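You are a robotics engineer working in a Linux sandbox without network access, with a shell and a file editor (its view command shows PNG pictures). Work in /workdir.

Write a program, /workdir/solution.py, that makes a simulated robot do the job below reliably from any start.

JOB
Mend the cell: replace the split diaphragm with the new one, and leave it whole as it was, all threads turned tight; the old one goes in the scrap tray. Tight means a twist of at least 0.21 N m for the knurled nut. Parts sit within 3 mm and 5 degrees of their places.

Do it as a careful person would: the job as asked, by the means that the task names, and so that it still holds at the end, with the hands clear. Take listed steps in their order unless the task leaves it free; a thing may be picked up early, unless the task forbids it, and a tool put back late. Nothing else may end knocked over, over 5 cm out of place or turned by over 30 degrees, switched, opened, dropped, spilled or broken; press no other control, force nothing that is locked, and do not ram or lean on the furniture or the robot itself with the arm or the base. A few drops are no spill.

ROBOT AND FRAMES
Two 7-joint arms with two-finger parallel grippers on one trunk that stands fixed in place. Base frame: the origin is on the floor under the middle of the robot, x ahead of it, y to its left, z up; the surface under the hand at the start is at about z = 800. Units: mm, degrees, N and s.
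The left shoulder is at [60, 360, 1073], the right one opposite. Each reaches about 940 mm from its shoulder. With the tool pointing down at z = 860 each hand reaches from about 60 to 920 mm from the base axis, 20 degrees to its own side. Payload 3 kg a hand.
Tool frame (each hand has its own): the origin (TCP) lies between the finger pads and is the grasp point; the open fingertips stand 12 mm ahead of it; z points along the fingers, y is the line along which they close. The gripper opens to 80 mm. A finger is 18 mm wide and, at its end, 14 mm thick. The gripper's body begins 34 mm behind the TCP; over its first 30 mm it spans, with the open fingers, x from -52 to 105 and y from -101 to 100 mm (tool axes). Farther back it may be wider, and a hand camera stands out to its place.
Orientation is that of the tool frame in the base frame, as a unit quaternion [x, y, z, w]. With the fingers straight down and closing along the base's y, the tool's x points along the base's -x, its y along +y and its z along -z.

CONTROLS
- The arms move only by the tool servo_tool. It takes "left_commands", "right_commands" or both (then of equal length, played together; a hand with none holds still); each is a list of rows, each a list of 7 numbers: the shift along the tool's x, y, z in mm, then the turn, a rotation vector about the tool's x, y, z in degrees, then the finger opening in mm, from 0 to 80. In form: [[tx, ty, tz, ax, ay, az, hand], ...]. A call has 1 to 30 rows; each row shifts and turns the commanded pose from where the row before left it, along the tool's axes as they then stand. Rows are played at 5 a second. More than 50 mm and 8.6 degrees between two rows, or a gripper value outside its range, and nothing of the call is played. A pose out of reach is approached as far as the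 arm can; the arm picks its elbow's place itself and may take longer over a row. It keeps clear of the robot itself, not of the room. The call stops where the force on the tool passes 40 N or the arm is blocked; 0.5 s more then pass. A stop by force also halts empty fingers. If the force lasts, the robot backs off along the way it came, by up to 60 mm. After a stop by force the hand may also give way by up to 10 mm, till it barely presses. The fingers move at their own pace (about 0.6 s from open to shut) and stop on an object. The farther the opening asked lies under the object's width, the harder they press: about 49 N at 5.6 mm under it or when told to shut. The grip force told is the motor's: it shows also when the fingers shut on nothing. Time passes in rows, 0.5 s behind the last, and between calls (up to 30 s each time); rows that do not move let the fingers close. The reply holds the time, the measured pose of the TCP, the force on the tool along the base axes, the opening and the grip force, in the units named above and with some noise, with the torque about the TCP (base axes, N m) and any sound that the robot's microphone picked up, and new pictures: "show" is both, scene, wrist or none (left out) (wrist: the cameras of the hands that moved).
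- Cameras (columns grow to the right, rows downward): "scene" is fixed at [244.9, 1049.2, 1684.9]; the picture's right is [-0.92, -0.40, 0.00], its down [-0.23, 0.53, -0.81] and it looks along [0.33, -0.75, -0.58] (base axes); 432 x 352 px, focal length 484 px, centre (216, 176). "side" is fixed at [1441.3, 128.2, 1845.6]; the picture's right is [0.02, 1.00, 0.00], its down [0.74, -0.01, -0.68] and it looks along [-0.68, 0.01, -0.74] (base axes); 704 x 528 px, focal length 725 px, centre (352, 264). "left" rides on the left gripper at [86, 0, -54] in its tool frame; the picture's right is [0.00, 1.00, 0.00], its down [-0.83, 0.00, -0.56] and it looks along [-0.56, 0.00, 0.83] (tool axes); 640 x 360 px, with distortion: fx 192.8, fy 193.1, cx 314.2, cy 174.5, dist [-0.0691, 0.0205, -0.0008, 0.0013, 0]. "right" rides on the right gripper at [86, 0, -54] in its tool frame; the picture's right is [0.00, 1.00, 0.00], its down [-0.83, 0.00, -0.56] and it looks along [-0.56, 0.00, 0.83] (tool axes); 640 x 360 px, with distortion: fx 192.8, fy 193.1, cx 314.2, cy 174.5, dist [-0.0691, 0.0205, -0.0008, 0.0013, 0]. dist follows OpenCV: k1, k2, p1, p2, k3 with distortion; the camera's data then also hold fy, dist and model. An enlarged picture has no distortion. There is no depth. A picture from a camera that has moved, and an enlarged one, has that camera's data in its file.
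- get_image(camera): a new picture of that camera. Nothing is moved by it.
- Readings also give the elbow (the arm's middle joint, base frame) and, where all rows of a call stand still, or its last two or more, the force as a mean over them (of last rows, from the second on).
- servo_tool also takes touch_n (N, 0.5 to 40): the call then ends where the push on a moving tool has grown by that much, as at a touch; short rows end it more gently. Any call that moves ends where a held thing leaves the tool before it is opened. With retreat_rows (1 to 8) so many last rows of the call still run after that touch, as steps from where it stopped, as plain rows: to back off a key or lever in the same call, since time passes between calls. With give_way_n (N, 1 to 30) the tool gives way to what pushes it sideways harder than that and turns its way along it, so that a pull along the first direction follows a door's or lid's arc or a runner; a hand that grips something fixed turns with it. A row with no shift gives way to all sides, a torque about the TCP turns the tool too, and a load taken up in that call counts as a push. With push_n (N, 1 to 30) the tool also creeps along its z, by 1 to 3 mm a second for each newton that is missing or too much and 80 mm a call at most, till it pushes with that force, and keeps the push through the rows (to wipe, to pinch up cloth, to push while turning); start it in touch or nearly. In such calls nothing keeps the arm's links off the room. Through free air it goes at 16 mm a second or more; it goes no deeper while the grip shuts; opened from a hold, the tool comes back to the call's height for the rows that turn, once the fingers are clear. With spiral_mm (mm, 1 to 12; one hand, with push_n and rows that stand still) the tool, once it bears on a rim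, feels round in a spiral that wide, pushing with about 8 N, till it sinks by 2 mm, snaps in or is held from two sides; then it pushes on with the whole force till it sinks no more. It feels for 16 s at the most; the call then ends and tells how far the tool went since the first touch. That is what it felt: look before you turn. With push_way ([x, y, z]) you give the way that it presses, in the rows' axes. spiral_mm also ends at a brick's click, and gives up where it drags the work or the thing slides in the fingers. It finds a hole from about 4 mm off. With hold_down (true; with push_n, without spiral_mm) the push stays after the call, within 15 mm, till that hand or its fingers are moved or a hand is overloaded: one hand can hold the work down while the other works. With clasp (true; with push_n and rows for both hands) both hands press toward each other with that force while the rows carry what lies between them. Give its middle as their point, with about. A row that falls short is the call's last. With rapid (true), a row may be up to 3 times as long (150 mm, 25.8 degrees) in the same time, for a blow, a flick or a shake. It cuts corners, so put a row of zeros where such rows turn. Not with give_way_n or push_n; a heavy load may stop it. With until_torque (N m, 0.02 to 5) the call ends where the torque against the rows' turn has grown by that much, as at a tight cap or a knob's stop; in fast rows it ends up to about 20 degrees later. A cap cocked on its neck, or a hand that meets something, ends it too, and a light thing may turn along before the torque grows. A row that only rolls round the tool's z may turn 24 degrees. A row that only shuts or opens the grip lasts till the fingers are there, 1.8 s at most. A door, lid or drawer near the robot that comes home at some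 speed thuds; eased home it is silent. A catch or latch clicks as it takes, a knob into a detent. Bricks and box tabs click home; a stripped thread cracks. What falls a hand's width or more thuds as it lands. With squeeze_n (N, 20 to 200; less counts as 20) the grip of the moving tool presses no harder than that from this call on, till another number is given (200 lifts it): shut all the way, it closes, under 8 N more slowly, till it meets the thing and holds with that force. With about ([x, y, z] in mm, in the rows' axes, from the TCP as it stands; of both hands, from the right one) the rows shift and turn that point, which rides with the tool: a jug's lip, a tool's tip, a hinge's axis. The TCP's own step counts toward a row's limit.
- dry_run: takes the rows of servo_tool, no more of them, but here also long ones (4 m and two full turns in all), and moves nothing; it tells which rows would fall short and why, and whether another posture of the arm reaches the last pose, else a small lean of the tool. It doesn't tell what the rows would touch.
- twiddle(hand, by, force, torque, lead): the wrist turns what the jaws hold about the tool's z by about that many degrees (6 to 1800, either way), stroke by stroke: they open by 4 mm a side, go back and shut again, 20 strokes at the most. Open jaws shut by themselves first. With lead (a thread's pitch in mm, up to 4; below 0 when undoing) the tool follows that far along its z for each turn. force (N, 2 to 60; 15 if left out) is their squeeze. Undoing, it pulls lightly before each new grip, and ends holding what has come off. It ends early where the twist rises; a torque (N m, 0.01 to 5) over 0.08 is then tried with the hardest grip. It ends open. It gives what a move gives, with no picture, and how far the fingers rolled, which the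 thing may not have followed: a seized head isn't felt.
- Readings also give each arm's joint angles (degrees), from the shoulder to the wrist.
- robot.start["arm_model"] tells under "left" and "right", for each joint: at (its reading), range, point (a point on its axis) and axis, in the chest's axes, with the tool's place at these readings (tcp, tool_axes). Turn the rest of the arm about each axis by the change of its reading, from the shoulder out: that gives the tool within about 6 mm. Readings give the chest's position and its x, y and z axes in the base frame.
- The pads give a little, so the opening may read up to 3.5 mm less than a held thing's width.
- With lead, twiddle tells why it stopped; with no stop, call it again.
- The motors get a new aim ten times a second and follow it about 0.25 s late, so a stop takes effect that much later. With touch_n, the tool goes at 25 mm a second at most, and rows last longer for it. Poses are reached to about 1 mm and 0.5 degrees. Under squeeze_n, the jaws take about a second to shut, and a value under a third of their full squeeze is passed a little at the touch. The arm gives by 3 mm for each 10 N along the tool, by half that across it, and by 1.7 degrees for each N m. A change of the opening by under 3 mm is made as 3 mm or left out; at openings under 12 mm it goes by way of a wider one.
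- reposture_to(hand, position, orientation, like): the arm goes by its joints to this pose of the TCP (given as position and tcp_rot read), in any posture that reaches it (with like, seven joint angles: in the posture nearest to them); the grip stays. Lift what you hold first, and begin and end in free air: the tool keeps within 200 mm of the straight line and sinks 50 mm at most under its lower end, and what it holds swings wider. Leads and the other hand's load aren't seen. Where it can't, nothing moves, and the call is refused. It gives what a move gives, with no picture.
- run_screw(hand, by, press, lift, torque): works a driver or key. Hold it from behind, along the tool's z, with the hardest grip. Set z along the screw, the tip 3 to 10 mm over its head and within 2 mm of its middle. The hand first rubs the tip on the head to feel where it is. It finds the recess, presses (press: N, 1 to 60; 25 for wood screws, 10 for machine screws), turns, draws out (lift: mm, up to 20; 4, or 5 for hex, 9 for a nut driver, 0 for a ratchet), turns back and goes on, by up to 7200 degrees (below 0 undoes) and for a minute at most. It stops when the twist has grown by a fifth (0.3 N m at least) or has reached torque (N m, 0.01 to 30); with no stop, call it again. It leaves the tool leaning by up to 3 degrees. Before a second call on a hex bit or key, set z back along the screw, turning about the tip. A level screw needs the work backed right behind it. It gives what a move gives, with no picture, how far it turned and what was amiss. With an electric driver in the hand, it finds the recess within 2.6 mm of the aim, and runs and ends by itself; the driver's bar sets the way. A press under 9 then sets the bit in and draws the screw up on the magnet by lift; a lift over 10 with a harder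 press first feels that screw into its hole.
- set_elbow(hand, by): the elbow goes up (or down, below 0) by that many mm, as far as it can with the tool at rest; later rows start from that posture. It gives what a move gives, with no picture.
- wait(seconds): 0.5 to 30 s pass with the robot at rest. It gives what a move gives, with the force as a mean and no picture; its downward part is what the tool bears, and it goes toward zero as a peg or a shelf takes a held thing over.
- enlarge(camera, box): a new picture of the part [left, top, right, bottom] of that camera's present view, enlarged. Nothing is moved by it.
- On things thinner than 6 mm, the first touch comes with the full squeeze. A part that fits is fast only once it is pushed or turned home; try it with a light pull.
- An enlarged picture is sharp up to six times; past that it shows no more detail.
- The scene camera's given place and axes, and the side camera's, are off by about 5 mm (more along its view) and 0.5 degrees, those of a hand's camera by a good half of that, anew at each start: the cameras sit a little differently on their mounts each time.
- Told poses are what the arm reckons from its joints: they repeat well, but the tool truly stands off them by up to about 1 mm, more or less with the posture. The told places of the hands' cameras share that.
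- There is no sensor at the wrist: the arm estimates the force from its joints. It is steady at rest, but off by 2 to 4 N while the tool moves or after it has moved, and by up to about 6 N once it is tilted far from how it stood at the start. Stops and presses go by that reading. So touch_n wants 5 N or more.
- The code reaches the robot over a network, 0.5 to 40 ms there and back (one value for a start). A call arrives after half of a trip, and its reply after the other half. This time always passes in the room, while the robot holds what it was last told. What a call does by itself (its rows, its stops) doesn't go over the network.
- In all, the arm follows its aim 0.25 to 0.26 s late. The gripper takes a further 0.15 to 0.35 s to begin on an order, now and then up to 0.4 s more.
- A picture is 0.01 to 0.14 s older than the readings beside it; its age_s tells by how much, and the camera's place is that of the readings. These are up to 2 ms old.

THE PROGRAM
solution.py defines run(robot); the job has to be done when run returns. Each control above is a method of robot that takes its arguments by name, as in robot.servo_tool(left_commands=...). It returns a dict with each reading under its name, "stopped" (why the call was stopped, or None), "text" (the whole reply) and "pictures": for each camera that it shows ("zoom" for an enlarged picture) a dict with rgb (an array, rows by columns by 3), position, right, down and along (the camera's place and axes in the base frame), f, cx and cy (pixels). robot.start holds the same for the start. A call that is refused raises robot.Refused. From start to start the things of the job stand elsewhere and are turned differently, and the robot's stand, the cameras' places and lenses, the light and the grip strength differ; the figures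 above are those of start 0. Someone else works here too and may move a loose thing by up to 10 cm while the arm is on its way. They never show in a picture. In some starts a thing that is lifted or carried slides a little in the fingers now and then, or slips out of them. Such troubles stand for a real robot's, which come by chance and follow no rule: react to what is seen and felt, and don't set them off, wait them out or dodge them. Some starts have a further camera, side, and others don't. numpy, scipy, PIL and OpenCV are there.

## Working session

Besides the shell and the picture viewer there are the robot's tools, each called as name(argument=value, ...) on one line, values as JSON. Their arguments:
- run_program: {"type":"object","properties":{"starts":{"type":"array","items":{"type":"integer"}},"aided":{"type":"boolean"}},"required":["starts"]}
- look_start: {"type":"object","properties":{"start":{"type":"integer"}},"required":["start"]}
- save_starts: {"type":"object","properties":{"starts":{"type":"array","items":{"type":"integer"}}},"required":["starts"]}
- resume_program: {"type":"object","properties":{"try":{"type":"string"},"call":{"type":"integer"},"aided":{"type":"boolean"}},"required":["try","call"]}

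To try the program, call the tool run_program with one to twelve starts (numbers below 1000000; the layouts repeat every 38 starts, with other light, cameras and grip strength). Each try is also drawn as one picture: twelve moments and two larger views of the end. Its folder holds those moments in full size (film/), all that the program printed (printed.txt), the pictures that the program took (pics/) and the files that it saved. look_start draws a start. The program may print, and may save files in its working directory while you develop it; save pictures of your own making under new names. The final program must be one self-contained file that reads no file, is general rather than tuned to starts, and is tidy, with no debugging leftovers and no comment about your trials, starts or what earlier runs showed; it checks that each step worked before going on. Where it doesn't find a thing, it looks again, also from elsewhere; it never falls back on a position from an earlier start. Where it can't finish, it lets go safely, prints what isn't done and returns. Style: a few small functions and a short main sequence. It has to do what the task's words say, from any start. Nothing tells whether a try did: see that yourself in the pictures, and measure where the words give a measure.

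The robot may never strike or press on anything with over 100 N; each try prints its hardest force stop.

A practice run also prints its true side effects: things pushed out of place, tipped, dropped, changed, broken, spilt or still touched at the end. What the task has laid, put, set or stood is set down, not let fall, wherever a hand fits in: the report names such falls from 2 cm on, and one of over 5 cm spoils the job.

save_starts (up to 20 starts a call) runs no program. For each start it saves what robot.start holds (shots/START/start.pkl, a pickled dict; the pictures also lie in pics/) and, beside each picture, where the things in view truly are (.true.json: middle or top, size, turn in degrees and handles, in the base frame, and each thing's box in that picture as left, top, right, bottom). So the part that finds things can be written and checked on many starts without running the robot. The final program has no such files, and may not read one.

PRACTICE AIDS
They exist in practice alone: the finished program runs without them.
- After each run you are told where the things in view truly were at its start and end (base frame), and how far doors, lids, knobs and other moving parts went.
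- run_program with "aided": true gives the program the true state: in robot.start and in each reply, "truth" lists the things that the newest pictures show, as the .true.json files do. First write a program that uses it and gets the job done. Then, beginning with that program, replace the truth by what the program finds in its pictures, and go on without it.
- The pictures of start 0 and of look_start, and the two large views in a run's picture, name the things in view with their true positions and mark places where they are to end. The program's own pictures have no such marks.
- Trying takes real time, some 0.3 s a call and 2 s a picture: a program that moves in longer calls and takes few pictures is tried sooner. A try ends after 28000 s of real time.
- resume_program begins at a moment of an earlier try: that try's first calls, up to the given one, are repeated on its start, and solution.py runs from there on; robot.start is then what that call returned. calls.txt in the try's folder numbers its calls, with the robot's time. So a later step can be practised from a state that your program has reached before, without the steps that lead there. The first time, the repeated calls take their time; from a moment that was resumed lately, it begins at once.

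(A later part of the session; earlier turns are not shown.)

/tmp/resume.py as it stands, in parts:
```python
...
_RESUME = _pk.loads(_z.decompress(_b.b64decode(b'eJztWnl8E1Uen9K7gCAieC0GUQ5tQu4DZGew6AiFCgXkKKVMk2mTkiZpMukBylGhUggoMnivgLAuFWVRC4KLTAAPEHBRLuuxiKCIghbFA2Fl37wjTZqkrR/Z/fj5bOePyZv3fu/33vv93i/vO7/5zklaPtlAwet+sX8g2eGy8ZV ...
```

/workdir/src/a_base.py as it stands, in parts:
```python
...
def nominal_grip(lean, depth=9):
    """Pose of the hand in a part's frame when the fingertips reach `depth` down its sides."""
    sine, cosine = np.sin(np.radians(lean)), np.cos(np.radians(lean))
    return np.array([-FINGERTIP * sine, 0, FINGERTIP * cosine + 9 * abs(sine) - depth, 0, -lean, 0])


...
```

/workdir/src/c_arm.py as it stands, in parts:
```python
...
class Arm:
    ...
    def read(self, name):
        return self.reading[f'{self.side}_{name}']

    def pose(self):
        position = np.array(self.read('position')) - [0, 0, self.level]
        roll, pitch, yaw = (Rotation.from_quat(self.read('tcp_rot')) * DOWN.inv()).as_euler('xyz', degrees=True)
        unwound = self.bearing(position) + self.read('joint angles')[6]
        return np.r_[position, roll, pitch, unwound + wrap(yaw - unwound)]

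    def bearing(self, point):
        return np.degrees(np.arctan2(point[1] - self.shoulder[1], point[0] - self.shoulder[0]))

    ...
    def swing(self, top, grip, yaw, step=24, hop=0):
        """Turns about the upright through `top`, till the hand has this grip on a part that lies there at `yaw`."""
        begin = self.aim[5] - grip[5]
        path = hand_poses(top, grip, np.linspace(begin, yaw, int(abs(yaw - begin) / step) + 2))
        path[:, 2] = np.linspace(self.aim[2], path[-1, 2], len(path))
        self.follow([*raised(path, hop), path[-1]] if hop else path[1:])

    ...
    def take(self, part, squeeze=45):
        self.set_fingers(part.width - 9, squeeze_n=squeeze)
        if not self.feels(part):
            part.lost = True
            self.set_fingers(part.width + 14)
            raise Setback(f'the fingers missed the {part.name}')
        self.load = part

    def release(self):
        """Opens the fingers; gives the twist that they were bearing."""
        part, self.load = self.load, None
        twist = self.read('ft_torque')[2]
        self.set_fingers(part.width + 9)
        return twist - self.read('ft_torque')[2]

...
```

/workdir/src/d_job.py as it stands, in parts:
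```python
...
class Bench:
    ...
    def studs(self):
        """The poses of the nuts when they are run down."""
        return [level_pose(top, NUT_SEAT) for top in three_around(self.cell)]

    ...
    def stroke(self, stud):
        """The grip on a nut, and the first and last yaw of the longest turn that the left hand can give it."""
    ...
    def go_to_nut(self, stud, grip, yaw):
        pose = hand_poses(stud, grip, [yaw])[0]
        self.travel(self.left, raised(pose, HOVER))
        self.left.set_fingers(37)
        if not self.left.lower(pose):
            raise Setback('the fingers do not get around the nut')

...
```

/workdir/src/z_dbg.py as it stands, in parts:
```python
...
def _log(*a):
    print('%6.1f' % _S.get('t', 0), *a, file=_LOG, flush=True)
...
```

```bash
cd /workdir && cat src/z_dbg.py mk.sh rs.sh lg.sh exp_soft.py; ls; ls runs
```

```text
# ---- development only ----
import pickle as _pk, time as _tm, traceback as _tb
np.set_printoptions(suppress=True, precision=2, linewidth=250)
_LOG = open('log.txt', 'w'); _V = []; _S = {}
def _log(*a):
    print('%6.1f' % _S.get('t', 0), *a, file=_LOG, flush=True)
class _Robot:
    def __init__(s, r): s.r = r; s.start = r.start; s.Refused = r.Refused; s.n = 0
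    def __getattr__(s, name):
        def call(**k):
            s.n += 1
            try: r = getattr(s.r, name)(**k)
            except s.Refused as e:
                _log('REFUSED', name, k, e); raise
            _S['t'] = r.get('time_s', _S.get('t', 0)); _S['n'] = s.n
            if name == 'servo_tool':
                h = 'left' if 'left_commands' in k else 'right'
                ex = [l for l in r['text'].split('\n') if not l.startswith(('left_', 'right_', 'chest', 'time_s', 'left joints', 'right joints'))]
                _log('  #%d' % s.n, h[0], len(k[h + '_commands']), {a: b for a, b in k.items() if 'commands' not in a and b}, 'p', r[h + '_position'], 'F', r[h + '_contact_force'], 'T', r[h + '_ft_torque'], 'o', r[h + '_opening'], r[h + '_gripper_force'], 'j', np.round(r[h + '_joint angles']).astype(int).tolist(), (r['stopped'] or '')[:90], [e[:200] for e in ex if e[:40] != (r['stopped'] or '')[:40]] or '')
            elif name in ('set_elbow', 'reposture_to', 'wait'):
                h = k.get('hand', 'left'); _log('  #%d' % s.n, name, h[0], 'p', r[h + '_position'], 'F', r[h + '_contact_force'], 'T', r[h + '_ft_torque'], 'j', np.round(r[h + '_joint angles']).astype(int).tolist())
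            else: _S['truth'] = r.get('truth')
            return r
        return call
_look, _sight, _fit, _run, _plan, _cal = Arm.look, sight, fit, run, plan, calibrate
def _look2(s, near=None, radius=0):
    v = _look(s, near, radius); v.n = _S['n']
    _V.append(dict(n=_S['n'], side=s.side, pic={k: x for k, x in v.picture.items() if k != 'rgb'}, jpg=cv2.imencode('.png', np.asarray(v.picture['rgb']))[1], mount=s.mount.copy(), grey=s.grey, near=near, truth=_S.get('truth'), hand=s.pose(), load=s.load and s.load.name, sights=[]))
    return v
Arm.look = _look2
def fit(*a, **k):
    r = _fit(*a, **k); _S.setdefault('fits', []).append(r); return r
def sight(view, part, near, *a, **k):
    _S['fits'] = []; r = _sight(view, part, near, *a, **k)
    best = max(_S['fits'], key=lambda f: f[1])
    tr = [(t['name'][:9], t['centre'], t['tilt'], t['yaw']) for t in _S.get('truth') or [] if 'centre' in t and np.hypot(*(np.array(t['centre'][:2]) - near[:2])) < 20 and part.name.split()[-1] in t['name']]
    _log('SIGHT #%d' % view.n, part.name, 'near', near[[0, 1, 2, 5]], '->', 'OK' if r is not None else 'NONE', best[0], 'q %.2f' % best[1], tr)
    _V[-1]['sights'].append((part.name, near, a, k, r, best))
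    return r
def calibrate(*a):
    r = _cal(*a); _log('CAL', r, 'q %.2f' % _S['fits'][-1][1]); return r
_RESUME = None
def _state(bench, index):
    return dict(index=index, n=_S['n'], start={**bench.left.robot.start, 'truth': None, 'pictures': {h: {**p, 'rgb': cv2.imencode('.png', np.full(p['rgb'].shape, getattr(bench, h).grey, np.uint8))[1]} for h, p in bench.left.robot.start['pictures'].items() if h in ('left', 'right')}},
        bench={k: getattr(bench, k) for k in ('cell', 'tray', 'leaflet', 'clutter')}, parts=[(p.pose, p.lost) for p in bench.parts],
        arms=[dict(level=a.level, mount=a.mount, grey=a.grey, aim=a.aim, gap=a.gap, grip=a.grip, reading={k: v for k, v in a.reading.items() if k not in ('pictures', 'truth')}, load=bench.parts.index(a.load) if a.load else None) for a in bench.arms])
def plan(bench):
    _S['bench'] = bench
    if _RESUME:
        vars(bench).update(_RESUME['bench'])
        for p, (p.pose, p.lost) in zip(bench.parts, _RESUME['parts']): pass
        for a, d in zip(bench.arms, _RESUME['arms']):
            vars(a).update(d); a.load = None if d['load'] is None else bench.parts[d['load']]
    for index, (name, step) in enumerate(_plan(bench)):
        if _RESUME and index <= _RESUME['index']: continue
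        _log('=====', name, 'call', _S.get('n'))
        def logged(step=step):
            try: return step()
            except Setback as e:
                _log('SETBACK', e); raise
        yield name, logged
        if 'tray' in name: _log('tray', bench.tray, 'leaflet', bench.leaflet, 'new', bench.new.pose, 'level', bench.left.level)
        _pk.dump(_state(bench, index), open('state_%d.pkl' % _S['n'], 'wb'))
def run(robot):
    robot = _Robot(robot)
    if _RESUME:
        robot.start, robot.n = _RESUME['start'], _RESUME['n']; _S['n'] = robot.n
        for p in robot.start['pictures'].values(): p['rgb'] = cv2.imdecode(p['rgb'], 1)
    try: _run(robot)
    except Exception: print(_tb.format_exc()); _log(_tb.format_exc())
    finally: _pk.dump(_V, open('views.pkl', 'wb'))
#!/bin/bash
# ./mk.sh        -> final file;  ./mk.sh dbg [extra.py] -> with logging
cd /workdir
cat src/a_base.py src/b_vision.py src/c_arm.py src/d_job.py > solution.py
[ "$1" = dbg ] && cat src/z_dbg.py $2 >> solution.py
python3 -m py_compile solution.py && wc -l solution.py
#!/bin/bash
# ./rs.sh RUN CALL [extra.py]: a debug build that goes on from a saved state
cd /workdir
python3 -c "
import base64,zlib,sys
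print('import base64 as _b, zlib as _z\n_RESUME = _pk.loads(_z.decompress(_b.b64decode(%r)))' % base64.b64encode(zlib.compress(open('runs/$1/state_$2.pkl','rb').read())))" > /tmp/resume.py
./mk.sh dbg "/tmp/resume.py $3"
#!/bin/bash
# ./lg.sh RUN FROM_PATTERN N
sed -n "/$2/,\$p" /workdir/runs/$1/log.txt | head -${3:-60} | sed -e "s/stopped in row \([0-9]*\) ([a-z]* hand): /STOP r\1 /" -e "s/the force on the tool changed by as much as was asked.*/touch/" -e "s/'//g" -e "s/, /,/g" -e "s/  */ /g" | cut -c1-${4:-230}

def _save(name, pic): cv2.imwrite(name, np.asarray(pic['rgb'])[..., ::-1])
def plan(bench):
    _S['bench'] = bench
    yield 'cell', bench.find_cell
    def exp():
        arm, part = bench.left, bench.new
        bench.leaflet = sight_leaflet(next(bench.lookouts(arm, bench.cell)), bench.cell)
        bench.search(part)
        grip = nominal_grip(0)
        yaw, _ = bench.rate(arm, part, part.pose, grip)
        bench.travel(arm, raised(hand_poses(part.pose, grip, [yaw])[0], 60))
        arm.set_fingers(68); bench.confirm(arm, part)
        arm.lower(hand_poses(part.pose, grip, [yaw])[0])
        for g in (56, 52, 49, 46, 42, 38, 30, 46, 62):
            arm.set_fingers(g, squeeze_n=200)
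            r = arm.robot.wait(seconds=0.5)
            _log('GAP', g, r['left_opening'], r['left_gripper_force'], [(t['name'], t['centre'], t['size']) for t in r.get('truth') or [] if 'new' in t['name']])
            _save('g%d_%d.png' % (_S['n'], g), arm.look(part.pose, 45).picture)
        for g in (50, 46, 40):
            bench.confirm(arm, part)
            arm.set_fingers(g)
            arm.move(raised(arm.aim, 35), step=5, touch_n=32)
            v = arm.look(raised(part.pose, 35), 45); _save('h%d_%d.png' % (_S['n'], g), v.picture)
            sight(v, part, raised(part.pose, 35), 10, heights=(0, -3, -6), tilt=6)
            here = arm.aim.copy()
            arm.move(here + [-80, 60, 80, 0, 0, -70], here)
            v = arm.look(raised(part.pose, 35), 45); _save('i%d_%d.png' % (_S['n'], g), v.picture)
            sight(v, part, raised(part.pose, 35), 10, heights=(0, -3, -6), tilt=6)
            _log('press', arm.press(raised(here, -35), 6))
            arm.set_fingers(64)
            arm.move(raised(here, -35))
        arm.move(raised(here, 80))
        for y in (-180, 90):
            arm.move(np.r_[arm.aim[:5], arm.bearing(arm.aim) + y])
        for by in (200, 200, -30, 200):
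            r = arm.robot.set_elbow(hand='left', by=by)
            _log('ELBOW', by, r['time_s'], r['left_position'], r['left_joint angles'], r['left_elbow'], r['text'][-400:])
    yield 'exp', exp
__pycache__
e1.py
e2.py
e3.py
e4.py
e5.py
e6.py
e7.py
e8.py
exp_soft.py
g1.py
g2.py
g3.py
lg.sh
lib.py
mk.sh
mock.py
mont.py
mount10.npy
off.py
pics
rs.sh
runs
shots
solution.py
src
start0
summ.py
summ2.py
tv.py
tv2.py
tv3.py
v1.py
vis.py
vw.py
003_start10
004_start10
005_start10
006_start10
007_start10
008_start10
009_start0
009_start1
009_start11
009_start12
009_start2
009_start3
009_start4
009_start5
009_start6
009_start7
009_start8
009_start9
010_start10
011_start0
011_start12
011_start9
012_start30
013_start0
013_start12
013_start23
014_start0
015_start0
016_start1
016_start10
016_start13
016_start2
016_start20
016_start9
```

```bash
cd /workdir && ./lg.sh 016_start1 "===== tighten" 60; cat runs/016_start1/printed.txt | tail -30; ls runs/016_start1 runs/016_start1/pics | head -60
```

```text
 750.8 ===== tighten a nut call 396
 754.6 #397 l 16 {rapid: True} p [702.0,31.7,929.0] F [-2.2,-1.1,1.6] T [0.09,-0.29,-0.06] o 36.8 0.1 j [35,40,-10,82,8,59,0] 
 755.4 #398 l 1 {} p [702.0,31.7,929.1] F [-2.1,-1.1,1.6] T [0.08,-0.3,-0.04] o 36.8 0.0 j [35,40,-10,82,8,59,0] 
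 757.1 #399 l 6 {touch_n: 8} p [702.0,31.8,906.0] F [0.0,-0.3,0.1] T [0.07,-0.14,0.0] o 36.8 0.1 j [35,41,-10,83,8,57,0] 
 758.2 #400 l 3 {touch_n: 8} p [702.2,31.9,898.4] F [-2.5,-0.5,0.7] T [0.05,-0.32,0.08] o 36.8 0.0 j [35,42,-10,83,8,56,0] 
 759.1 #401 l 2 {touch_n: 8} p [702.4,31.6,893.5] F [-2.1,0.4,2.1] T [-0.06,-0.26,0.04] o 36.8 0.0 j [35,42,-10,83,8,55,0] 
 760.2 #402 l 1 {squeeze_n: 40} p [702.4,31.6,893.4] F [-2.3,-0.7,2.1] T [-0.04,-0.24,-0.02] o 26.0 35.9 j [34,42,-10,83,8,55,0] 
 762.3 #403 l 8 {} p [702.1,32.1,893.6] F [-2.8,-0.6,-0.5] T [0.04,-0.23,-0.11] o 26.4 36.7 j [28,42,-1,83,1,55,-41] 
 763.4 #404 l 1 {} p [702.1,32.1,893.6] F [-1.5,-0.7,-0.8] T [-0.02,-0.1,0.04] o 36.2 0.0 j [28,42,-1,83,1,55,-41] 
 763.4 TWIST -0.15
 764.8 #405 l 4 {} p [702.1,32.0,893.9] F [-1.7,1.3,0.3] T [-0.19,-0.24,-0.01] o 36.2 0.1 j [34,42,-8,84,7,55,0] 
 766.1 #406 l 1 {squeeze_n: 40} p [702.0,31.8,893.8] F [-2.9,-2.5,0.2] T [0.12,-0.28,0.0] o 26.8 36.9 j [34,42,-8,84,7,55,0] 
 768.2 #407 l 8 {} p [702.1,31.9,893.8] F [-2.3,0.0,1.5] T [-0.1,0.05,-0.05] o 26.4 33.3 j [28,42,-2,84,1,55,-42] 
 769.1 #408 l 1 {} p [702.1,31.9,893.8] F [-2.3,-0.2,1.2] T [0.03,-0.14,0.07] o 36.2 0.1 j [28,42,-2,84,1,55,-42] 
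 769.1 TWIST -0.12
 770.4 #409 l 4 {} p [702.1,31.9,894.0] F [-0.3,-1.2,0.7] T [0.14,-0.05,-0.04] o 36.2 0.1 j [34,42,-9,84,7,55,0] 
 771.5 #410 l 1 {squeeze_n: 40} p [702.0,31.8,893.8] F [-2.0,-3.2,-0.1] T [0.35,-0.18,-0.04] o 26.8 35.5 j [34,42,-9,84,7,55,0] 
 773.6 #411 l 8 {} p [702.2,31.7,893.8] F [-0.4,0.9,0.5] T [-0.13,0.14,-0.06] o 26.4 33.9 j [27,42,0,84,0,55,-41] 
 774.7 #412 l 1 {} p [702.2,31.7,893.9] F [-0.2,0.8,0.3] T [-0.07,0.04,-0.02] o 36.2 0.0 j [27,42,0,84,0,55,-41] 
 774.7 TWIST -0.04
 776.0 #413 l 4 {} p [702.1,31.9,893.7] F [-1.6,-0.9,2.4] T [0.11,-0.16,0.05] o 36.2 0.1 j [34,42,-9,84,8,55,0] 
 777.4 #414 l 1 {squeeze_n: 40} p [702.1,31.7,893.7] F [-1.5,-1.2,1.5] T [0.23,-0.19,0.01] o 26.8 36.4 j [34,42,-9,84,8,55,0] 
 779.5 #415 l 8 {} p [702.1,31.9,893.7] F [-1.0,-0.3,-1.3] T [0.0,-0.25,-0.03] o 26.4 33.7 j [28,42,-1,84,0,55,-41] 
 780.6 #416 l 1 {} p [702.1,31.9,893.7] F [-0.5,0.2,-1.3] T [-0.06,-0.17,-0.06] o 36.2 0.1 j [28,42,-1,84,0,55,-41] 
 780.6 TWIST 0.03
 782.0 #417 l 4 {} p [702.4,32.1,893.9] F [-1.3,1.2,1.4] T [-0.14,-0.16,0.17] o 36.2 0.1 j [35,42,-10,84,8,55,0] 
 783.3 #418 l 1 {squeeze_n: 40} p [702.2,31.6,893.8] F [-1.4,0.6,1.9] T [-0.25,-0.04,0.0] o 26.8 36.2 j [35,42,-10,84,8,55,0] 
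 785.4 #419 l 8 {} p [702.1,31.7,893.8] F [0.1,-0.8,1.2] T [-0.07,0.16,-0.07] o 26.4 33.7 j [28,42,-2,84,1,55,-42] 
 786.5 #420 l 1 {} p [702.1,31.7,893.8] F [-0.5,-1.0,1.2] T [0.08,-0.04,0.03] o 36.2 0.1 j [28,42,-2,84,1,55,-42] 
 786.5 TWIST -0.10
 787.9 #421 l 4 {} p [702.2,32.0,893.9] F [-1.4,0.8,-0.1] T [-0.14,-0.27,0.06] o 36.2 0.0 j [34,42,-9,84,7,55,0] 
 789.0 #422 l 1 {squeeze_n: 40} p [702.0,31.7,893.8] F [-2.0,-0.3,0.5] T [0.08,-0.39,0.16] o 26.8 36.6 j [34,42,-9,84,7,55,0] 
 791.1 #423 l 8 {} p [702.1,31.8,893.8] F [-1.5,0.9,0.8] T [0.02,-0.29,0.06] o 26.4 33.9 j [27,42,0,84,0,55,-41] 
 792.0 #424 l 1 {} p [702.0,31.8,893.8] F [-1.8,0.6,0.8] T [-0.05,-0.16,0.12] o 36.4 0.1 j [27,42,0,84,0,55,-41] 
 792.0 TWIST -0.06
 793.3 #425 l 4 {} p [702.0,32.2,894.3] F [-1.9,-0.6,0.0] T [0.03,-0.17,0.11] o 36.4 0.1 j [34,42,-10,84,8,55,0] 
 794.6 #426 l 1 {squeeze_n: 40} p [701.9,31.9,894.1] F [-3.0,-2.9,0.9] T [0.27,-0.28,0.11] o 26.8 36.3 j [34,42,-9,84,8,55,0] 
 796.7 #427 l 8 {} p [702.0,32.0,894.0] F [-2.0,-1.1,1.7] T [0.02,-0.21,0.01] o 26.4 33.1 j [28,42,-1,84,0,55,-41] 
 797.6 #428 l 1 {} p [702.1,32.1,894.0] F [-0.9,-0.5,1.7] T [-0.1,-0.06,0.07] o 36.4 0.0 j [28,42,-1,84,0,55,-41] 
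 797.6 TWIST -0.06
 799.0 #429 l 4 {} p [702.3,32.6,894.2] F [-1.4,-2.2,0.6] T [0.21,-0.07,0.02] o 36.4 0.0 j [33,42,-8,84,7,55,1] 
 800.1 #430 l 1 {squeeze_n: 40} p [702.0,31.9,894.1] F [-2.2,-4.7,-0.1] T [0.28,-0.09,0.1] o 26.8 35.9 j [33,42,-8,84,7,55,0] 
 802.2 #431 l 8 {} p [702.0,32.0,894.1] F [-2.7,-0.7,1.1] T [0.09,-0.47,-0.05] o 26.4 33.4 j [28,42,-1,84,1,55,-42] 
 803.3 #432 l 1 {} p [702.1,32.1,894.1] F [-2.3,-0.4,1.1] T [0.02,-0.35,-0.02] o 36.4 0.0 j [28,42,-1,84,1,55,-42] 
 803.3 TWIST -0.03
 804.6 #433 l 4 {} p [702.2,32.4,894.3] F [-0.7,-0.1,0.7] T [-0.08,-0.14,0.18] o 36.4 0.0 j [34,42,-8,84,7,55,0] 
 805.9 #434 l 1 {squeeze_n: 40} p [702.0,31.8,894.3] F [-1.6,-2.8,0.6] T [0.16,-0.16,0.19] o 27.0 36.6 j [34,42,-8,84,7,55,0] 
 808.0 #435 l 8 {} p [702.1,31.8,894.3] F [-1.4,-0.5,0.6] T [-0.12,-0.18,0.11] o 26.4 33.0 j [27,42,0,84,0,55,-41] 
 809.0 #436 l 1 {} p [702.1,31.8,894.3] F [-1.5,0.0,0.6] T [-0.12,-0.21,0.07] o 36.4 0.0 j [27,42,0,84,0,55,-41] 
 809.0 TWIST 0.04
 810.3 #437 l 4 {} p [702.2,32.2,893.8] F [-1.7,-1.1,0.2] T [0.17,-0.12,0.01] o 36.4 0.0 j [34,42,-9,84,7,55,0] 
 811.6 #438 l 1 {squeeze_n: 40} p [702.1,31.8,894.0] F [-1.4,-0.9,2.0] T [0.23,-0.07,0.11] o 27.0 36.5 j [34,42,-9,84,7,55,0] 
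 813.7 #439 l 8 {} p [702.1,31.8,894.0] F [-2.2,-0.3,1.0] T [0.09,-0.42,0.05] o 26.4 33.5 j [27,42,0,83,0,55,-41] 
 814.8 #440 l 1 {} p [702.1,31.8,894.0] F [-2.1,0.0,1.1] T [0.04,-0.32,0.02] o 36.4 0.1 j [27,42,0,83,0,55,-41] 
 814.8 TWIST 0.03
 816.3 #441 l 4 {} p [702.3,32.1,893.6] F [-1.6,0.5,-0.9] T [-0.06,-0.23,0.08] o 36.4 0.1 j [34,42,-10,84,8,55,0] 
 817.4 #442 l 1 {squeeze_n: 40} p [702.1,31.8,893.6] F [-2.3,-1.7,-0.8] T [-0.26,-0.2,0.07] o 27.0 36.4 j [34,42,-10,84,8,55,0] 
 819.5 #443 l 8 {} p [702.0,32.1,893.8] F [-2.3,-0.2,0.2] T [0.02,-0.18,0.01] o 26.4 33.9 j [28,42,-1,83,1,55,-42] 
 820.6 #444 l 1 {} p [702.0,32.1,893.8] F [-1.5,0.1,0.2] T [0.03,-0.16,0.03] o 36.4 0.1 j [28,42,-1,83,1,55,-42] 
 820.6 TWIST -0.02
Trying again: a nut does not come tight.
Trying again: a nut does not come tight.
Trying again: a nut does not come tight.
Trying again: a nut does not come tight.
Not done: tighten a nut, and all steps after it (a nut does not come tight).
runs/016_start1:
calls.txt
film
film.png
log.txt
pics
printed.txt
solution.py
state_113.pkl
state_121.pkl
state_157.pkl
state_165.pkl
state_180.pkl
state_19.pkl
state_200.pkl
state_219.pkl
state_236.pkl
state_288.pkl
state_31.pkl
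state_344.pkl
state_396.pkl
state_69.pkl
state_77.pkl
views.pkl

runs/016_start1/pics:
000_left.json
000_left.png
000_right.json
000_right.png
000_scene.json
000_scene.png
000_side.json
000_side.png
004_left.json
004_left.png
006_zoom.json
006_zoom.png
009_zoom.json
009_zoom.png
011_zoom.json
011_zoom.png
014_zoom.json
014_zoom.png
028_left.json
028_left.png
029_left.json
029_left.png
031_left.json
031_left.png
032_zoom.json
032_zoom.png
036_zoom.json
036_zoom.png
039_zoom.json
039_zoom.png
094_zoom.json
094_zoom.png
100_zoom.json
100_zoom.png
```

```bash
cd /workdir && grep -n "twiddle" *.py | head -20; grep -rn -i "twiddle\|rolled" runs/00*/printed.txt | cut -c1-420 | head -40
```

```text
e2.py:11:    r=robot.twiddle(hand='left',by=-360,force=30,torque=0.5,lead=-1.25); A.r=r; A.say(); print(r['text'])
e2.py:13:    r=robot.twiddle(hand='left',by=-360,force=30,torque=0.5,lead=-1.25); A.r=r; A.say(); print(r['text'])
e3.py:7:        r=robot.twiddle(hand='left',by=-720,force=30,torque=0.5,lead=-1.25); A.r=r; A.say(); print(extra(r), [k for k in r if not k.startswith(('left','right'))], time.time()-t0)
e6.py:20:    r=robot.twiddle(hand='left',by=80,force=30,torque=0.3,lead=1.25); A.r=r; A.say(); print(extra(r), ny(robot))
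runs/004_start10/printed.txt:26:fingers rolled: -360.0
runs/004_start10/printed.txt:51:fingers rolled: -360.0
runs/005_start10/printed.txt:3:['fingers rolled: -720.0', 'strokes: 6'] ['stopped', 'text', 'time_s', 'chest position', 'chest axes', 'fingers rolled', 'strokes', 'truth', 'pictures'] 99.31492257118225
runs/005_start10/printed.txt:8:['fingers rolled: -720.0', 'strokes: 6'] ['stopped', 'text', 'time_s', 'chest position', 'chest axes', 'fingers rolled', 'strokes', 'truth', 'pictures'] 100.09069633483887
runs/005_start10/printed.txt:13:['fingers rolled: -470.0', 'strokes: 6', 'stopped: it has come off its thread and is still held'] ['stopped', 'text', 'time_s', 'chest position', 'chest axes', 'fingers rolled', 'strokes', 'truth', 'pictures'] 77.48070216178894
runs/008_start10/printed.txt:50:['fingers rolled: 11.0', 'strokes: 2', 'stopped: the twist at the wrist rose to the torque asked for'] ([(876.0, 9.0)], [([663.0, 67.0, 869.0], 0)])
```

```bash
cd /workdir && cat e7.py e8.py | head -150; tail -60 runs/008_start10/printed.txt | cut -c1-220
```

```text
import pickle
def run(robot):
    L=Arm(robot,'left'); Rr=Arm(robot,'right')
    D={'start':{k:v for k,v in robot.start.items() if k!='pictures'}}
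    def keep(n,r,cam): D[n]={'pic':r['pictures'][cam],'truth':r.get('truth'),'read':{k:v for k,v in r.items() if k not in('pictures','truth')}}
    Rr.go([480,-330,1150],down(0),hand=0,still=1,show='wrist'); keep('rsurvey',Rr.r,'right'); print('grip',Rr.get('gripper_force'))
    L.r=Rr.r
    L.go([540,100,1130],down(0),still=1,show='wrist'); keep('survey',L.r,'left')
    N=np.array([t['centre'] for t in thing(L.r,'knurled nut')]); c=N.mean(0)
    L.go([c[0]-20,c[1],1040],down(0),still=1,show='wrist'); keep('high',L.r,'left')
    keep('high_z',robot.enlarge(camera='left',box=[190,90,440,230]),'zoom')
    L.go([c[0]-20,c[1],960],down(60),still=1)
    keep('c0',robot.enlarge(camera='left',box=[170,80,460,243]),'zoom'); D['c0']['tool']=(L.p,L.get('tcp_rot'))
    for k in (1,2):
        L.rows(roll(L,-120)+[[0]*6+[80]])
        keep('c%d'%k,robot.enlarge(camera='left',box=[170,80,460,243]),'zoom'); D['c%d'%k]['tool']=(L.p,L.get('tcp_rot'))
    L.rows([[0]*6+[0]]*2);print('grip',L.get('gripper_force'))
    lf=[t for k in D if k!='start' for t in D[k]['truth'] if t['name']=='leaflet']
    print('cell',c,'leaflet',lf[:1])
    pickle.dump(D,open('views.pkl','wb'))
def undo(robot,A,n,name):
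    A.go([n[0],n[1],930],down(0),hand=38); 
    j7=A.get('joint angles')[6]
    A.rows(roll(A,-195-j7)); A.go([n[0],n[1],892.6],down(yaw_of(A.R)),step=20); A.say('at nut'); print(A.get('joint angles'))
    for k in range(12):
        A.rows([[0]*6+[0]]); z0=A.p[2]
        A.rows(roll(A,288,1+2.5)); print(k,'rise %.1f'%(A.p[2]-z0),A.p,A.get('contact_force'),A.get('joint angles'),A.r['time_s'])
        if A.p[2]-z0>2.4: break
        A.rows([[0,0,2.5,0,0,0,0],[0]*6+[36]]+roll(A,-288,-1 if k<5 else 0,hand=36))
    A.go(A.p+[0,0,15],step=8,touch_n=8); A.say('lift'); tell(snap(robot,A,name+'_held',HAND),'knurled nut')

def run(robot):
    A=Arm(robot,'left'); B=Arm(robot,'right')
    B.go([480,-400,1150],down(0)); A.r=B.r
    c=np.array([650,66,0.])
    N=[(704,69),(621,112),(625,18)]
    A.go([630,66,960],down(60),still=1); snap(robot,A,'c0',WIDE)
    for k in (1,2):
        A.rows(roll(A,-120)+[[0]*6+[80]]); snap(robot,A,'c%d'%k,WIDE)
    A.rows(roll(A,180))
    for i,n in enumerate(N):
        undo(robot,A,n,'n%d'%i)
        A.rows(roll(A,-yaw_of(A.R)))
        spot=np.array([640-70*i,260,0.])
        A.go(spot+[0,0,915],down(0)); A.go(spot+[0,0,835]); snap(robot,A,'n%d_over'%i,HAND)
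        A.go(spot+[0,0,812],step=4,touch_n=6); A.say('down')
        A.rows([[0]*6+[50]]); A.go(spot+[0,0,880]); tell(snap(robot,A,'n%d_parked'%i,WIDE),'knurled nut')
        A.go(spot+[0,0,930])
    A.go(c+[-10,0,940],down(0),hand=60); snap(robot,A,'flange_on',WIDE)
    A.go(c+[0,0,900]); A.go(c+[0,0,872],step=4,touch_n=6); A.say('flange touch')
    A.go(A.p+[0,0,1.5]); A.rows([[0]*6+[0]]); A.say('grip'); snap(robot,A,'flange_grip',[150,150,480,335])
    A.go(A.p+[0,0,30],step=5,touch_n=15,still=2); A.say('lift'); tell(snap(robot,A,'flange_held',[150,150,480,335]),'clamp flange','split diaphragm')
    robot.enlarge(camera='side',box=[250,130,450,330])
    spot=np.array([620,380,0.])
    A.go(spot+[0,0,915]); A.go(spot+[0,0,840]); A.go(spot+[0,0,812],step=4,touch_n=6); A.say('down')
    A.rows([[0]*6+[62]]); A.go(spot+[0,0,890]); tell(snap(robot,A,'flange_parked',WIDE),'clamp flange')
    A.go(spot+[0,0,930]); A.go(c+[0,0,930],hand=68); snap(robot,A,'old_on',WIDE)
    robot.enlarge(camera='side',box=[400,280,540,400])
    A.go(c+[0,0,880]); A.go(c+[0,0,861],step=4,touch_n=6); A.say('old')
    A.rows([[0]*6+[0]],squeeze_n=25); A.say('grip'); snap(robot,A,'old_grip',HAND)
    A.go(A.p+[0,0,15],step=2,touch_n=20,still=2); A.say('lift'); tell(snap(robot,A,'old_held',HAND),'split diaphragm')
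    A.go(c+[0,0,920]); spot=np.array([500,20,0.])
    A.go(spot+[0,0,920]); A.go(spot+[0,0,830]); A.go(spot+[0,0,805],step=4,touch_n=6); A.say('down')
    A.rows([[0]*6+[75]]); A.go(spot+[0,0,880]); tell(snap(robot,A,'old_parked',WIDE),'split diaphragm')
    A.go(spot+[0,0,930]); A.go(c+[-10,0,930],down(60)); snap(robot,A,'b0',WIDE)
    for k in (1,2):
        A.rows(roll(A,-120)+[[0]*6+[80]]); snap(robot,A,'b%d'%k,WIDE)
    A.rows(roll(A,180))
    robot.enlarge(camera='side',box=[400,280,540,400])
    A.go([c[0]+25,c[1],900],hand=80); snap(robot,A,'bare',[200,140,430,270])
 t=196.9 [621.4 112.3 892.8] rot [-0.1 -0.4 67.2] F [-0.8, -0.4, 1.2] T [0.14, -0.02, -0.02] open 36.2 0.1 stop None
 t=198.2 [621.1 112.  892.8] rot [ -0.1  -0.2 -13. ] F [-1.4, -0.1, -0.1] T [0.06, -0.06, 0.08] open 36.2 0.1 stop None
 t=199.2 [620.1 112.1 884.2] rot [  0.3   0.2 -11.6] F [-2.6, 0.1, 0.6] T [0.03, -0.11, -0.05] open 36.2 0.1 stop None
shut t=200.1 [621.2 112.  884.3] rot [  0.3   0.2 -11.6] F [0.4, -0.9, 0.6] T [0.06, -0.02, -0.03] open 27.4 48.5 stop None
([(876.0, 42.0)], [([663.0, 67.0, 869.0], 0)])
([(876.0, 21.0)], [([663.0, 67.0, 869.0], 0)])
-35.5 [0.2, 0.03, 0.3] 27.4 [] ([(876.0, 18.0)], [([663.0, 67.0, 869.0], 0)])
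-38.5 [0.25, -0.3, 0.21] 27.4 [] ([(876.0, 15.0)], [([663.0, 67.0, 869.0], 0)])
-41.4 [0.26, -0.17, 0.16] 27.4 [] ([(876.0, 14.0)], [([663.0, 67.0, 869.0], 0)])
-44.4 [0.07, 0.03, 0.01] 27.2 [] ([(876.0, 14.0)], [([663.0, 67.0, 869.0], 0)])
-47.6 [-0.14, 0.12, 0.1] 27.0 [] ([(876.0, 14.0)], [([663.0, 67.0, 869.0], 0)])
-50.9 [0.11, -0.14, 0.07] 26.9 [] ([(876.0, 14.0)], [([663.0, 67.0, 869.0], 0)])
-53.8 [-0.23, 0.0, -0.15] 26.6 [] ([(876.0, 14.0)], [([663.0, 67.0, 869.0], 0)])
-56.7 [-0.1, 0.05, 0.08] 26.2 [] ([(876.0, 15.0)], [([663.0, 67.0, 869.0], 0)])
-59.0 [-0.28, 0.06, 0.32] 26.2 [] ([(876.0, 13.0)], [([663.0, 67.0, 869.0], 0)])
-62.3 [0.05, 0.01, 0.42] 26.2 [] ([(876.0, 11.0)], [([663.0, 67.0, 869.0], 0)])
-65.1 [0.05, 0.07, 0.18] 26.2 [] ([(876.0, 8.0)], [([663.0, 67.0, 869.0], 0)])
-67.8 [0.08, -0.45, 0.48] 26.2 [] ([(876.0, 6.0)], [([663.0, 67.0, 869.0], 0)])
-70.7 [-0.09, 0.32, 0.51] 26.2 [] ([(876.0, 4.0)], [([663.0, 67.0, 869.0], 0)])
-73.7 [0.07, 0.38, 0.42] 26.6 [] ([(876.0, 3.0)], [([663.0, 67.0, 869.0], 0)])
-76.9 [0.03, -0.13, 0.45] 26.9 [] ([(876.0, 3.0)], [([663.0, 67.0, 869.0], 0)])
-80.0 [0.26, -0.3, 0.34] 27.0 [] ([(876.0, 3.0)], [([663.0, 67.0, 869.0], 0)])
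-83.4 [-0.06, -0.11, 0.22] 27.4 [] ([(876.0, 3.0)], [([663.0, 67.0, 869.0], 0)])
-86.1 [-0.01, 0.1, 0.38] 27.4 [] ([(876.0, 3.0)], [([663.0, 67.0, 869.0], 0)])
-89.4 [-0.12, -0.23, 0.07] 27.4 [] ([(876.0, 3.0)], [([663.0, 67.0, 869.0], 0)])
-92.6 [-0.01, -0.44, -0.04] 27.2 [] ([(876.0, 3.0)], [([663.0, 67.0, 869.0], 0)])
-95.6 [-0.04, -0.39, -0.01] 27.0 [] ([(876.0, 3.0)], [([663.0, 67.0, 869.0], 0)])
-98.9 [0.04, -0.12, 0.05] 26.7 [] ([(876.0, 3.0)], [([663.0, 67.0, 869.0], 0)])
open t=228.1 [620.9 112.1 884.4] rot [  0.    0.  -98.5] F [-1.2, 0.9, 0.4] T [-0.03, -0.07, 0.04] open 36.6 0.0 stop None
([(876.0, 3.0)], [([663.0, 67.0, 869.0], 0)])
shut t=229.2 [620.9 112.1 884.5] rot [  0.    0.  -98.6] F [0.2, 0.1, 0.5] T [0.0, -0.23, -0.03] open 26.7 48.1 stop None
-96.3 [-0.07, 0.11, -0.25] 26.9 [] ([(876.0, 3.0)], [([663.0, 67.0, 869.0], 0)])
-93.2 [0.25, -0.41, -0.25] 27.0 [] ([(876.0, 3.0)], [([663.0, 67.0, 869.0], 0)])
-90.2 [-0.08, 0.37, -0.19] 27.4 [] ([(876.0, 4.0)], [([663.0, 67.0, 869.0], 0)])
-87.2 [-0.08, 0.26, -0.2] 27.4 [] ([(876.0, 4.0)], [([663.0, 67.0, 869.0], 0)])
-84.0 [0.06, 0.17, 0.07] 27.4 [] ([(876.0, 4.0)], [([663.0, 67.0, 869.0], 0)])
-80.6 [-0.04, 0.16, 0.01] 27.2 [] ([(876.0, 4.0)], [([663.0, 67.0, 869.0], 0)])
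-77.7 [0.06, -0.08, 0.11] 27.0 [] ([(876.0, 4.0)], [([663.0, 67.0, 869.0], 0)])
-74.5 [0.11, 0.05, 0.28] 26.7 [] ([(876.0, 4.0)], [([663.0, 67.0, 869.0], 0)])
-71.2 [-0.06, 0.12, 0.15] 26.4 [] ([(876.0, 4.0)], [([663.0, 67.0, 869.0], 0)])
-68.9 [0.14, -0.2, 0.07] 26.2 [] ([(876.0, 4.0)], [([663.0, 67.0, 869.0], 0)])
-66.2 [-0.02, -0.01, -0.25] 26.2 [] ([(876.0, 5.0)], [([663.0, 67.0, 869.0], 0)])
-63.3 [-0.26, 0.24, -0.47] 26.2 [] ([(876.0, 7.0)], [([663.0, 67.0, 869.0], 0)])
-60.0 [0.21, -0.31, -0.09] 26.2 [] ([(876.0, 11.0)], [([663.0, 67.0, 869.0], 0)])
-57.0 [-0.12, 0.19, -0.29] 26.2 [] ([(876.0, 14.0)], [([663.0, 67.0, 869.0], 0)])
open t=246.5 [621.2 111.6 884.2] rot [  0.1   0.1 -56.5] F [-1.0, -0.8, 1.1] T [0.09, 0.0, -0.02] open 36.3 0.0 stop None
([(876.0, 14.0)], [([663.0, 67.0, 869.0], 0)])
 t=247.5 [620.6 112.4 884.1] rot [  0.3   0.2 -11.8] F [-1.4, 0.5, 1.4] T [-0.04, -0.01, -0.04] open 36.3 0.1 stop None
 t=260.8 [620.7 112.3 884.1] rot [  0.1   0.3 -26.2] F [-1.7, 1.4, 1.6] T [-0.18, -0.08, 0.05] open 42.4 0.1 stop the twist at the wrist rose to the torque asked for
['fingers rolled: 11.0', 'strokes: 2', 'stopped: the twist at the wrist rose to the torque asked for'] ([(876.0, 9.0)], [([663.0, 67.0, 869.0], 0)])
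```

```bash
cd /workdir && cat > exp_t1.py <<'EOF'

def _ny(bench, stud):
    r = bench.left.robot.get_image(camera='left')
    return [(t['centre'][2], t['yaw']) for t in r.get('truth') or [] if 'nut' in t['name'] and np.hypot(*(np.array(t['centre'][:2]) - stud[:2])) < 20]
_plan0 = _plan
def _plan(bench):
    for i, s in enumerate(_plan0(bench)):
        if i <= _RESUME['index']: yield s
    arm = bench.left
    def profile(stud, grip, begin, n, squeeze=200):
        arm.take(bench.nuts[0], squeeze)
        _log('PROF shut', arm.read('ft_torque'), arm.read('opening'), arm.read('gripper_force'), _ny(bench, stud))
        for k in range(1, n + 1):
            arm.swing(stud, grip, begin - 3 * k, step=6)
            _log('PROF %5.1f' % (arm.pose()[5] - begin), 'T', arm.read('ft_torque'), 'o', arm.read('opening'), arm.read('gripper_force'), _ny(bench, stud) if k % 2 == 0 else '')
        tw = arm.release()
        _log('PROF open', tw, arm.read('ft_torque'), _ny(bench, stud))
    def a():
        stud = bench.studs()[0]; grip, first, last = bench.stroke(stud)
        begin = min(last, first + 190)
        bench.go_to_nut(stud, grip, begin)
        _log('PROF start', _ny(bench, stud))
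        profile(stud, grip, begin, 26)
    yield 'a', a
    def b():
        stud = bench.studs()[1]; grip, first, last = bench.stroke(stud)
        begin = min(last, first + 190)
        bench.go_to_nut(stud, grip, begin)
        _log('TWID start', _ny(bench, stud))
        for torque in (0.25, 0.3, 0.3, 0.35, 0.5):
            r = arm.reading = arm.robot.twiddle(hand='left', by=60, force=30, torque=torque, lead=1.25)
            _log('TWID', torque, r['time_s'], r['left_position'], arm.pose()[5] - begin, r['left_opening'], r['stopped'], {k: r[k] for k in r if not k.startswith(('left', 'right', 'chest', 'truth', 'text', 'pictures'))}, _ny(bench, stud))
            arm.aim = arm.pose(); arm.gap = 37
            arm.swing(stud, grip, begin, hop=4)
    yield 'b', b
    def c():
        stud = bench.studs()[2]; grip = nominal_grip(0, 11)
        radial = np.degrees(np.arctan2(*(stud - bench.cell)[1::-1]))
        mid = min(radial + 180 * np.arange(-3, 4), key=lambda y: abs(y - arm.bearing(stud) + 40))
        bench.go_to_nut(stud, grip, mid + 30)
        _log('PROF start', _ny(bench, stud))
        profile(stud, grip, mid + 30, 20)
    yield 'c', c
EOF
./rs.sh 016_start1 396 exp_t1.py
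```

```text
1113 solution.py
```

resume_program(try="016_start1", call=396, aided=true)

```text
start 1: the program ran to its end; ended at 891 s after 111 calls; force stops 0; side effects: none; picture: runs/017_start1/film.png
truly, at the start (base frame, mm): new diaphragm middle [594.0, -94.0, 805.0], turned 33.0 degrees; clamp flange middle [661.0, 33.0, 869.0], turned -92.0 degrees; knurled nut middle [702.0, 32.0, 876.0], turned -92.0 degrees; knurled nut middle [619.0, -12.0, 876.0], turned -92.0 degrees; knurled nut middle [623.0, 82.0, 876.0], turned -92.0 degrees; split diaphragm middle [648.0, 34.0, 852.0], turned -92.0 degrees; scrap tray top [614.0, -295.0, 803.0], turned -92.0 degrees; scrap tray middle [614.0, -295.0, 815.0], turned -92.0 degrees; leaflet middle [927.0, 103.0, 933.0], turned -96.0 degrees
truly, at the end (base frame, mm): new diaphragm middle [648.0, 34.0, 852.0], turned 110.0 degrees; clamp flange middle [661.0, 33.0, 869.0], turned -92.0 degrees; knurled nut middle [702.0, 32.0, 876.0], turned -78.0 degrees; knurled nut middle [619.0, -12.0, 876.0], turned -75.0 degrees; knurled nut middle [623.0, 82.0, 876.0], turned -72.0 degrees; split diaphragm middle [615.0, -294.0, 809.0], turned -101.0 degrees; scrap tray top [614.0, -295.0, 803.0], turned -92.0 degrees; retest tray middle [550.0, -608.0, 817.0], turned -94.0 degrees
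truly, parts that move: lab balance tare button slides from 0 (shut) to 2 (open) mm: -0 at the start, -0 to -0 on the way, -0 at the end
The cell is mended.
```

```bash
cd /workdir; grep -E "PROF|TWID|=====|Trace|Error" runs/017_start1/log.txt | cut -c1-260
```

```text
   0.0 ===== a call 396
 759.0 PROF start [(876.0, -63.0)]
 760.1 PROF shut [0.0, -0.25, -0.08] 26.0 45.6 [(876.0, -63.0)]
 760.9 PROF  -3.0 T [0.1, -0.16, 0.19] o 25.8 44.7 
 761.6 PROF  -5.9 T [0.0, -0.12, 0.27] o 25.8 44.2 [(876.0, -65.0)]
 762.3 PROF  -8.5 T [0.11, -0.27, 0.3] o 25.8 44.2 
 763.0 PROF -11.5 T [0.0, 0.07, 0.42] o 25.8 44.3 [(876.0, -69.0)]
 763.8 PROF -14.0 T [0.08, -0.06, 0.61] o 25.8 44.7 
 764.5 PROF -17.2 T [0.03, -0.12, 0.51] o 25.8 44.9 [(876.0, -74.0)]
 765.2 PROF -20.0 T [0.05, -0.29, 0.73] o 26.0 45.0 
 765.9 PROF -23.1 T [-0.22, 0.04, 0.67] o 26.0 45.8 [(876.0, -77.0)]
 766.6 PROF -26.2 T [-0.01, -0.32, 0.72] o 26.4 45.8 
 767.3 PROF -29.4 T [-0.08, -0.22, 0.64] o 26.6 46.2 [(876.0, -77.0)]
 768.1 PROF -32.2 T [-0.07, -0.17, 0.46] o 26.8 45.9 
 768.8 PROF -35.4 T [0.17, -0.21, 0.42] o 26.8 45.3 [(876.0, -78.0)]
 769.5 PROF -38.5 T [0.03, -0.46, 0.2] o 26.8 46.6 
 770.2 PROF -41.6 T [-0.23, -0.13, 0.09] o 26.8 45.8 [(876.0, -78.0)]
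 770.9 PROF -44.9 T [-0.07, -0.25, 0.12] o 26.6 46.4 
 771.6 PROF -48.0 T [0.07, -0.29, 0.04] o 26.4 46.3 [(876.0, -78.0)]
 772.4 PROF -51.3 T [-0.22, -0.15, -0.01] o 26.0 45.3 
 773.1 PROF -53.6 T [-0.23, -0.23, 0.24] o 25.8 44.5 [(876.0, -78.0)]
 773.9 PROF -56.2 T [-0.17, 0.15, 0.39] o 25.8 44.4 
 774.6 PROF -58.8 T [0.06, -0.09, 0.6] o 26.0 45.7 [(876.0, -78.0)]
 775.4 PROF -62.0 T [-0.07, -0.09, 0.52] o 26.4 46.0 
 776.1 PROF -65.2 T [0.05, -0.01, 0.37] o 26.6 45.8 [(876.0, -78.0)]
 776.8 PROF -68.4 T [0.02, 0.07, 0.26] o 26.8 46.3 
 777.5 PROF -71.4 T [0.05, -0.2, 0.33] o 26.8 46.0 [(876.0, -78.0)]
 778.2 PROF -74.8 T [0.15, 0.0, 0.15] o 26.8 46.3 
 778.9 PROF -77.8 T [0.05, -0.27, 0.27] o 26.8 46.5 [(876.0, -78.0)]
 780.1 PROF open 0.18000000000000002 [0.07, -0.15, 0.09] [(876.0, -78.0)]
 780.1 ===== b call 445
 787.1 TWID start [(876.0, -70.0)]
 800.1 TWID 0.25 800.1 [623.1, 81.8, 894.1] -13.850034404233242 42.0 the twist at the wrist rose to the torque asked for {'stopped': 'the twist at the wrist rose to the torque asked for', 'time_s': 800.1, 'fingers rolled': 11.0, 'strokes': 2} [(876.0, -71.0)]
 808.9 TWID 0.3 808.9 [623.3, 82.0, 893.9] -59.87547427906148 41.8 None {'stopped': None, 'time_s': 808.9, 'fingers rolled': 60.0, 'strokes': 1} [(876.0, -71.0)]
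 826.5 TWID 0.3 826.5 [623.4, 81.8, 894.1] -63.44455146144196 42.0 None {'stopped': None, 'time_s': 826.5, 'fingers rolled': 60.0, 'strokes': 2} [(876.0, -71.0)]
 844.2 TWID 0.35 844.2 [623.4, 81.8, 894.2] -65.31010186964093 42.0 None {'stopped': None, 'time_s': 844.2, 'fingers rolled': 60.0, 'strokes': 2} [(876.0, -72.0)]
 860.1 TWID 0.5 860.1 [623.0, 82.5, 894.4] -58.98006263310077 41.6 None {'stopped': None, 'time_s': 860.1, 'fingers rolled': 60.0, 'strokes': 2} [(876.0, -72.0)]
 861.7 ===== c call 466
 868.4 PROF start [(876.0, -65.0)]
 869.6 PROF shut [0.03, -0.1, -0.11] 26.8 37.1 [(876.0, -65.0)]
 870.4 PROF  -3.2 T [0.01, -0.18, 0.08] o 26.6 36.0 
 871.1 PROF  -6.4 T [0.05, 0.01, -0.15] o 26.2 44.4 [(876.0, -65.0)]
 871.8 PROF  -8.5 T [-0.14, -0.25, 0.38] o 26.2 43.3 
 872.5 PROF -11.3 T [0.0, -0.38, 0.35] o 26.2 43.8 [(876.0, -67.0)]
 873.3 PROF -14.2 T [-0.08, -0.01, 0.5] o 26.2 43.2 
 874.0 PROF -17.2 T [-0.07, -0.27, 0.49] o 26.2 43.5 [(876.0, -72.0)]
 874.7 PROF -19.9 T [-0.08, -0.09, 0.61] o 26.2 44.1 
 875.4 PROF -23.1 T [-0.1, -0.11, 0.59] o 26.4 44.9 [(876.0, -75.0)]
 876.1 PROF -26.2 T [0.1, -0.06, 0.43] o 26.8 47.0 
 876.9 PROF -29.1 T [-0.27, -0.26, 0.44] o 27.0 46.1 [(876.0, -75.0)]
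 877.6 PROF -32.2 T [0.19, 0.07, 0.31] o 27.2 46.3 
 878.3 PROF -35.7 T [0.23, -0.1, 0.22] o 27.2 46.2 [(876.0, -75.0)]
 879.0 PROF -38.7 T [-0.03, -0.29, 0.26] o 27.2 46.3 
 879.8 PROF -41.9 T [0.06, 0.01, 0.11] o 27.2 45.6 [(876.0, -75.0)]
 880.5 PROF -44.8 T [0.14, -0.18, 0.08] o 26.8 45.8 
 881.2 PROF -47.9 T [0.23, -0.14, -0.1] o 26.8 45.5 [(876.0, -75.0)]
 881.9 PROF -51.3 T [0.29, -0.08, -0.27] o 26.4 44.5 
 882.6 PROF -53.9 T [-0.07, -0.38, 0.11] o 26.2 43.3 [(876.0, -75.0)]
 883.3 PROF -56.2 T [0.15, -0.34, 0.48] o 26.2 43.7 
 884.1 PROF -58.9 T [0.29, 0.04, 0.55] o 26.4 45.1 [(876.0, -75.0)]
 885.2 PROF open 0.5900000000000001 [-0.02, -0.14, -0.04] [(876.0, -75.0)]
```

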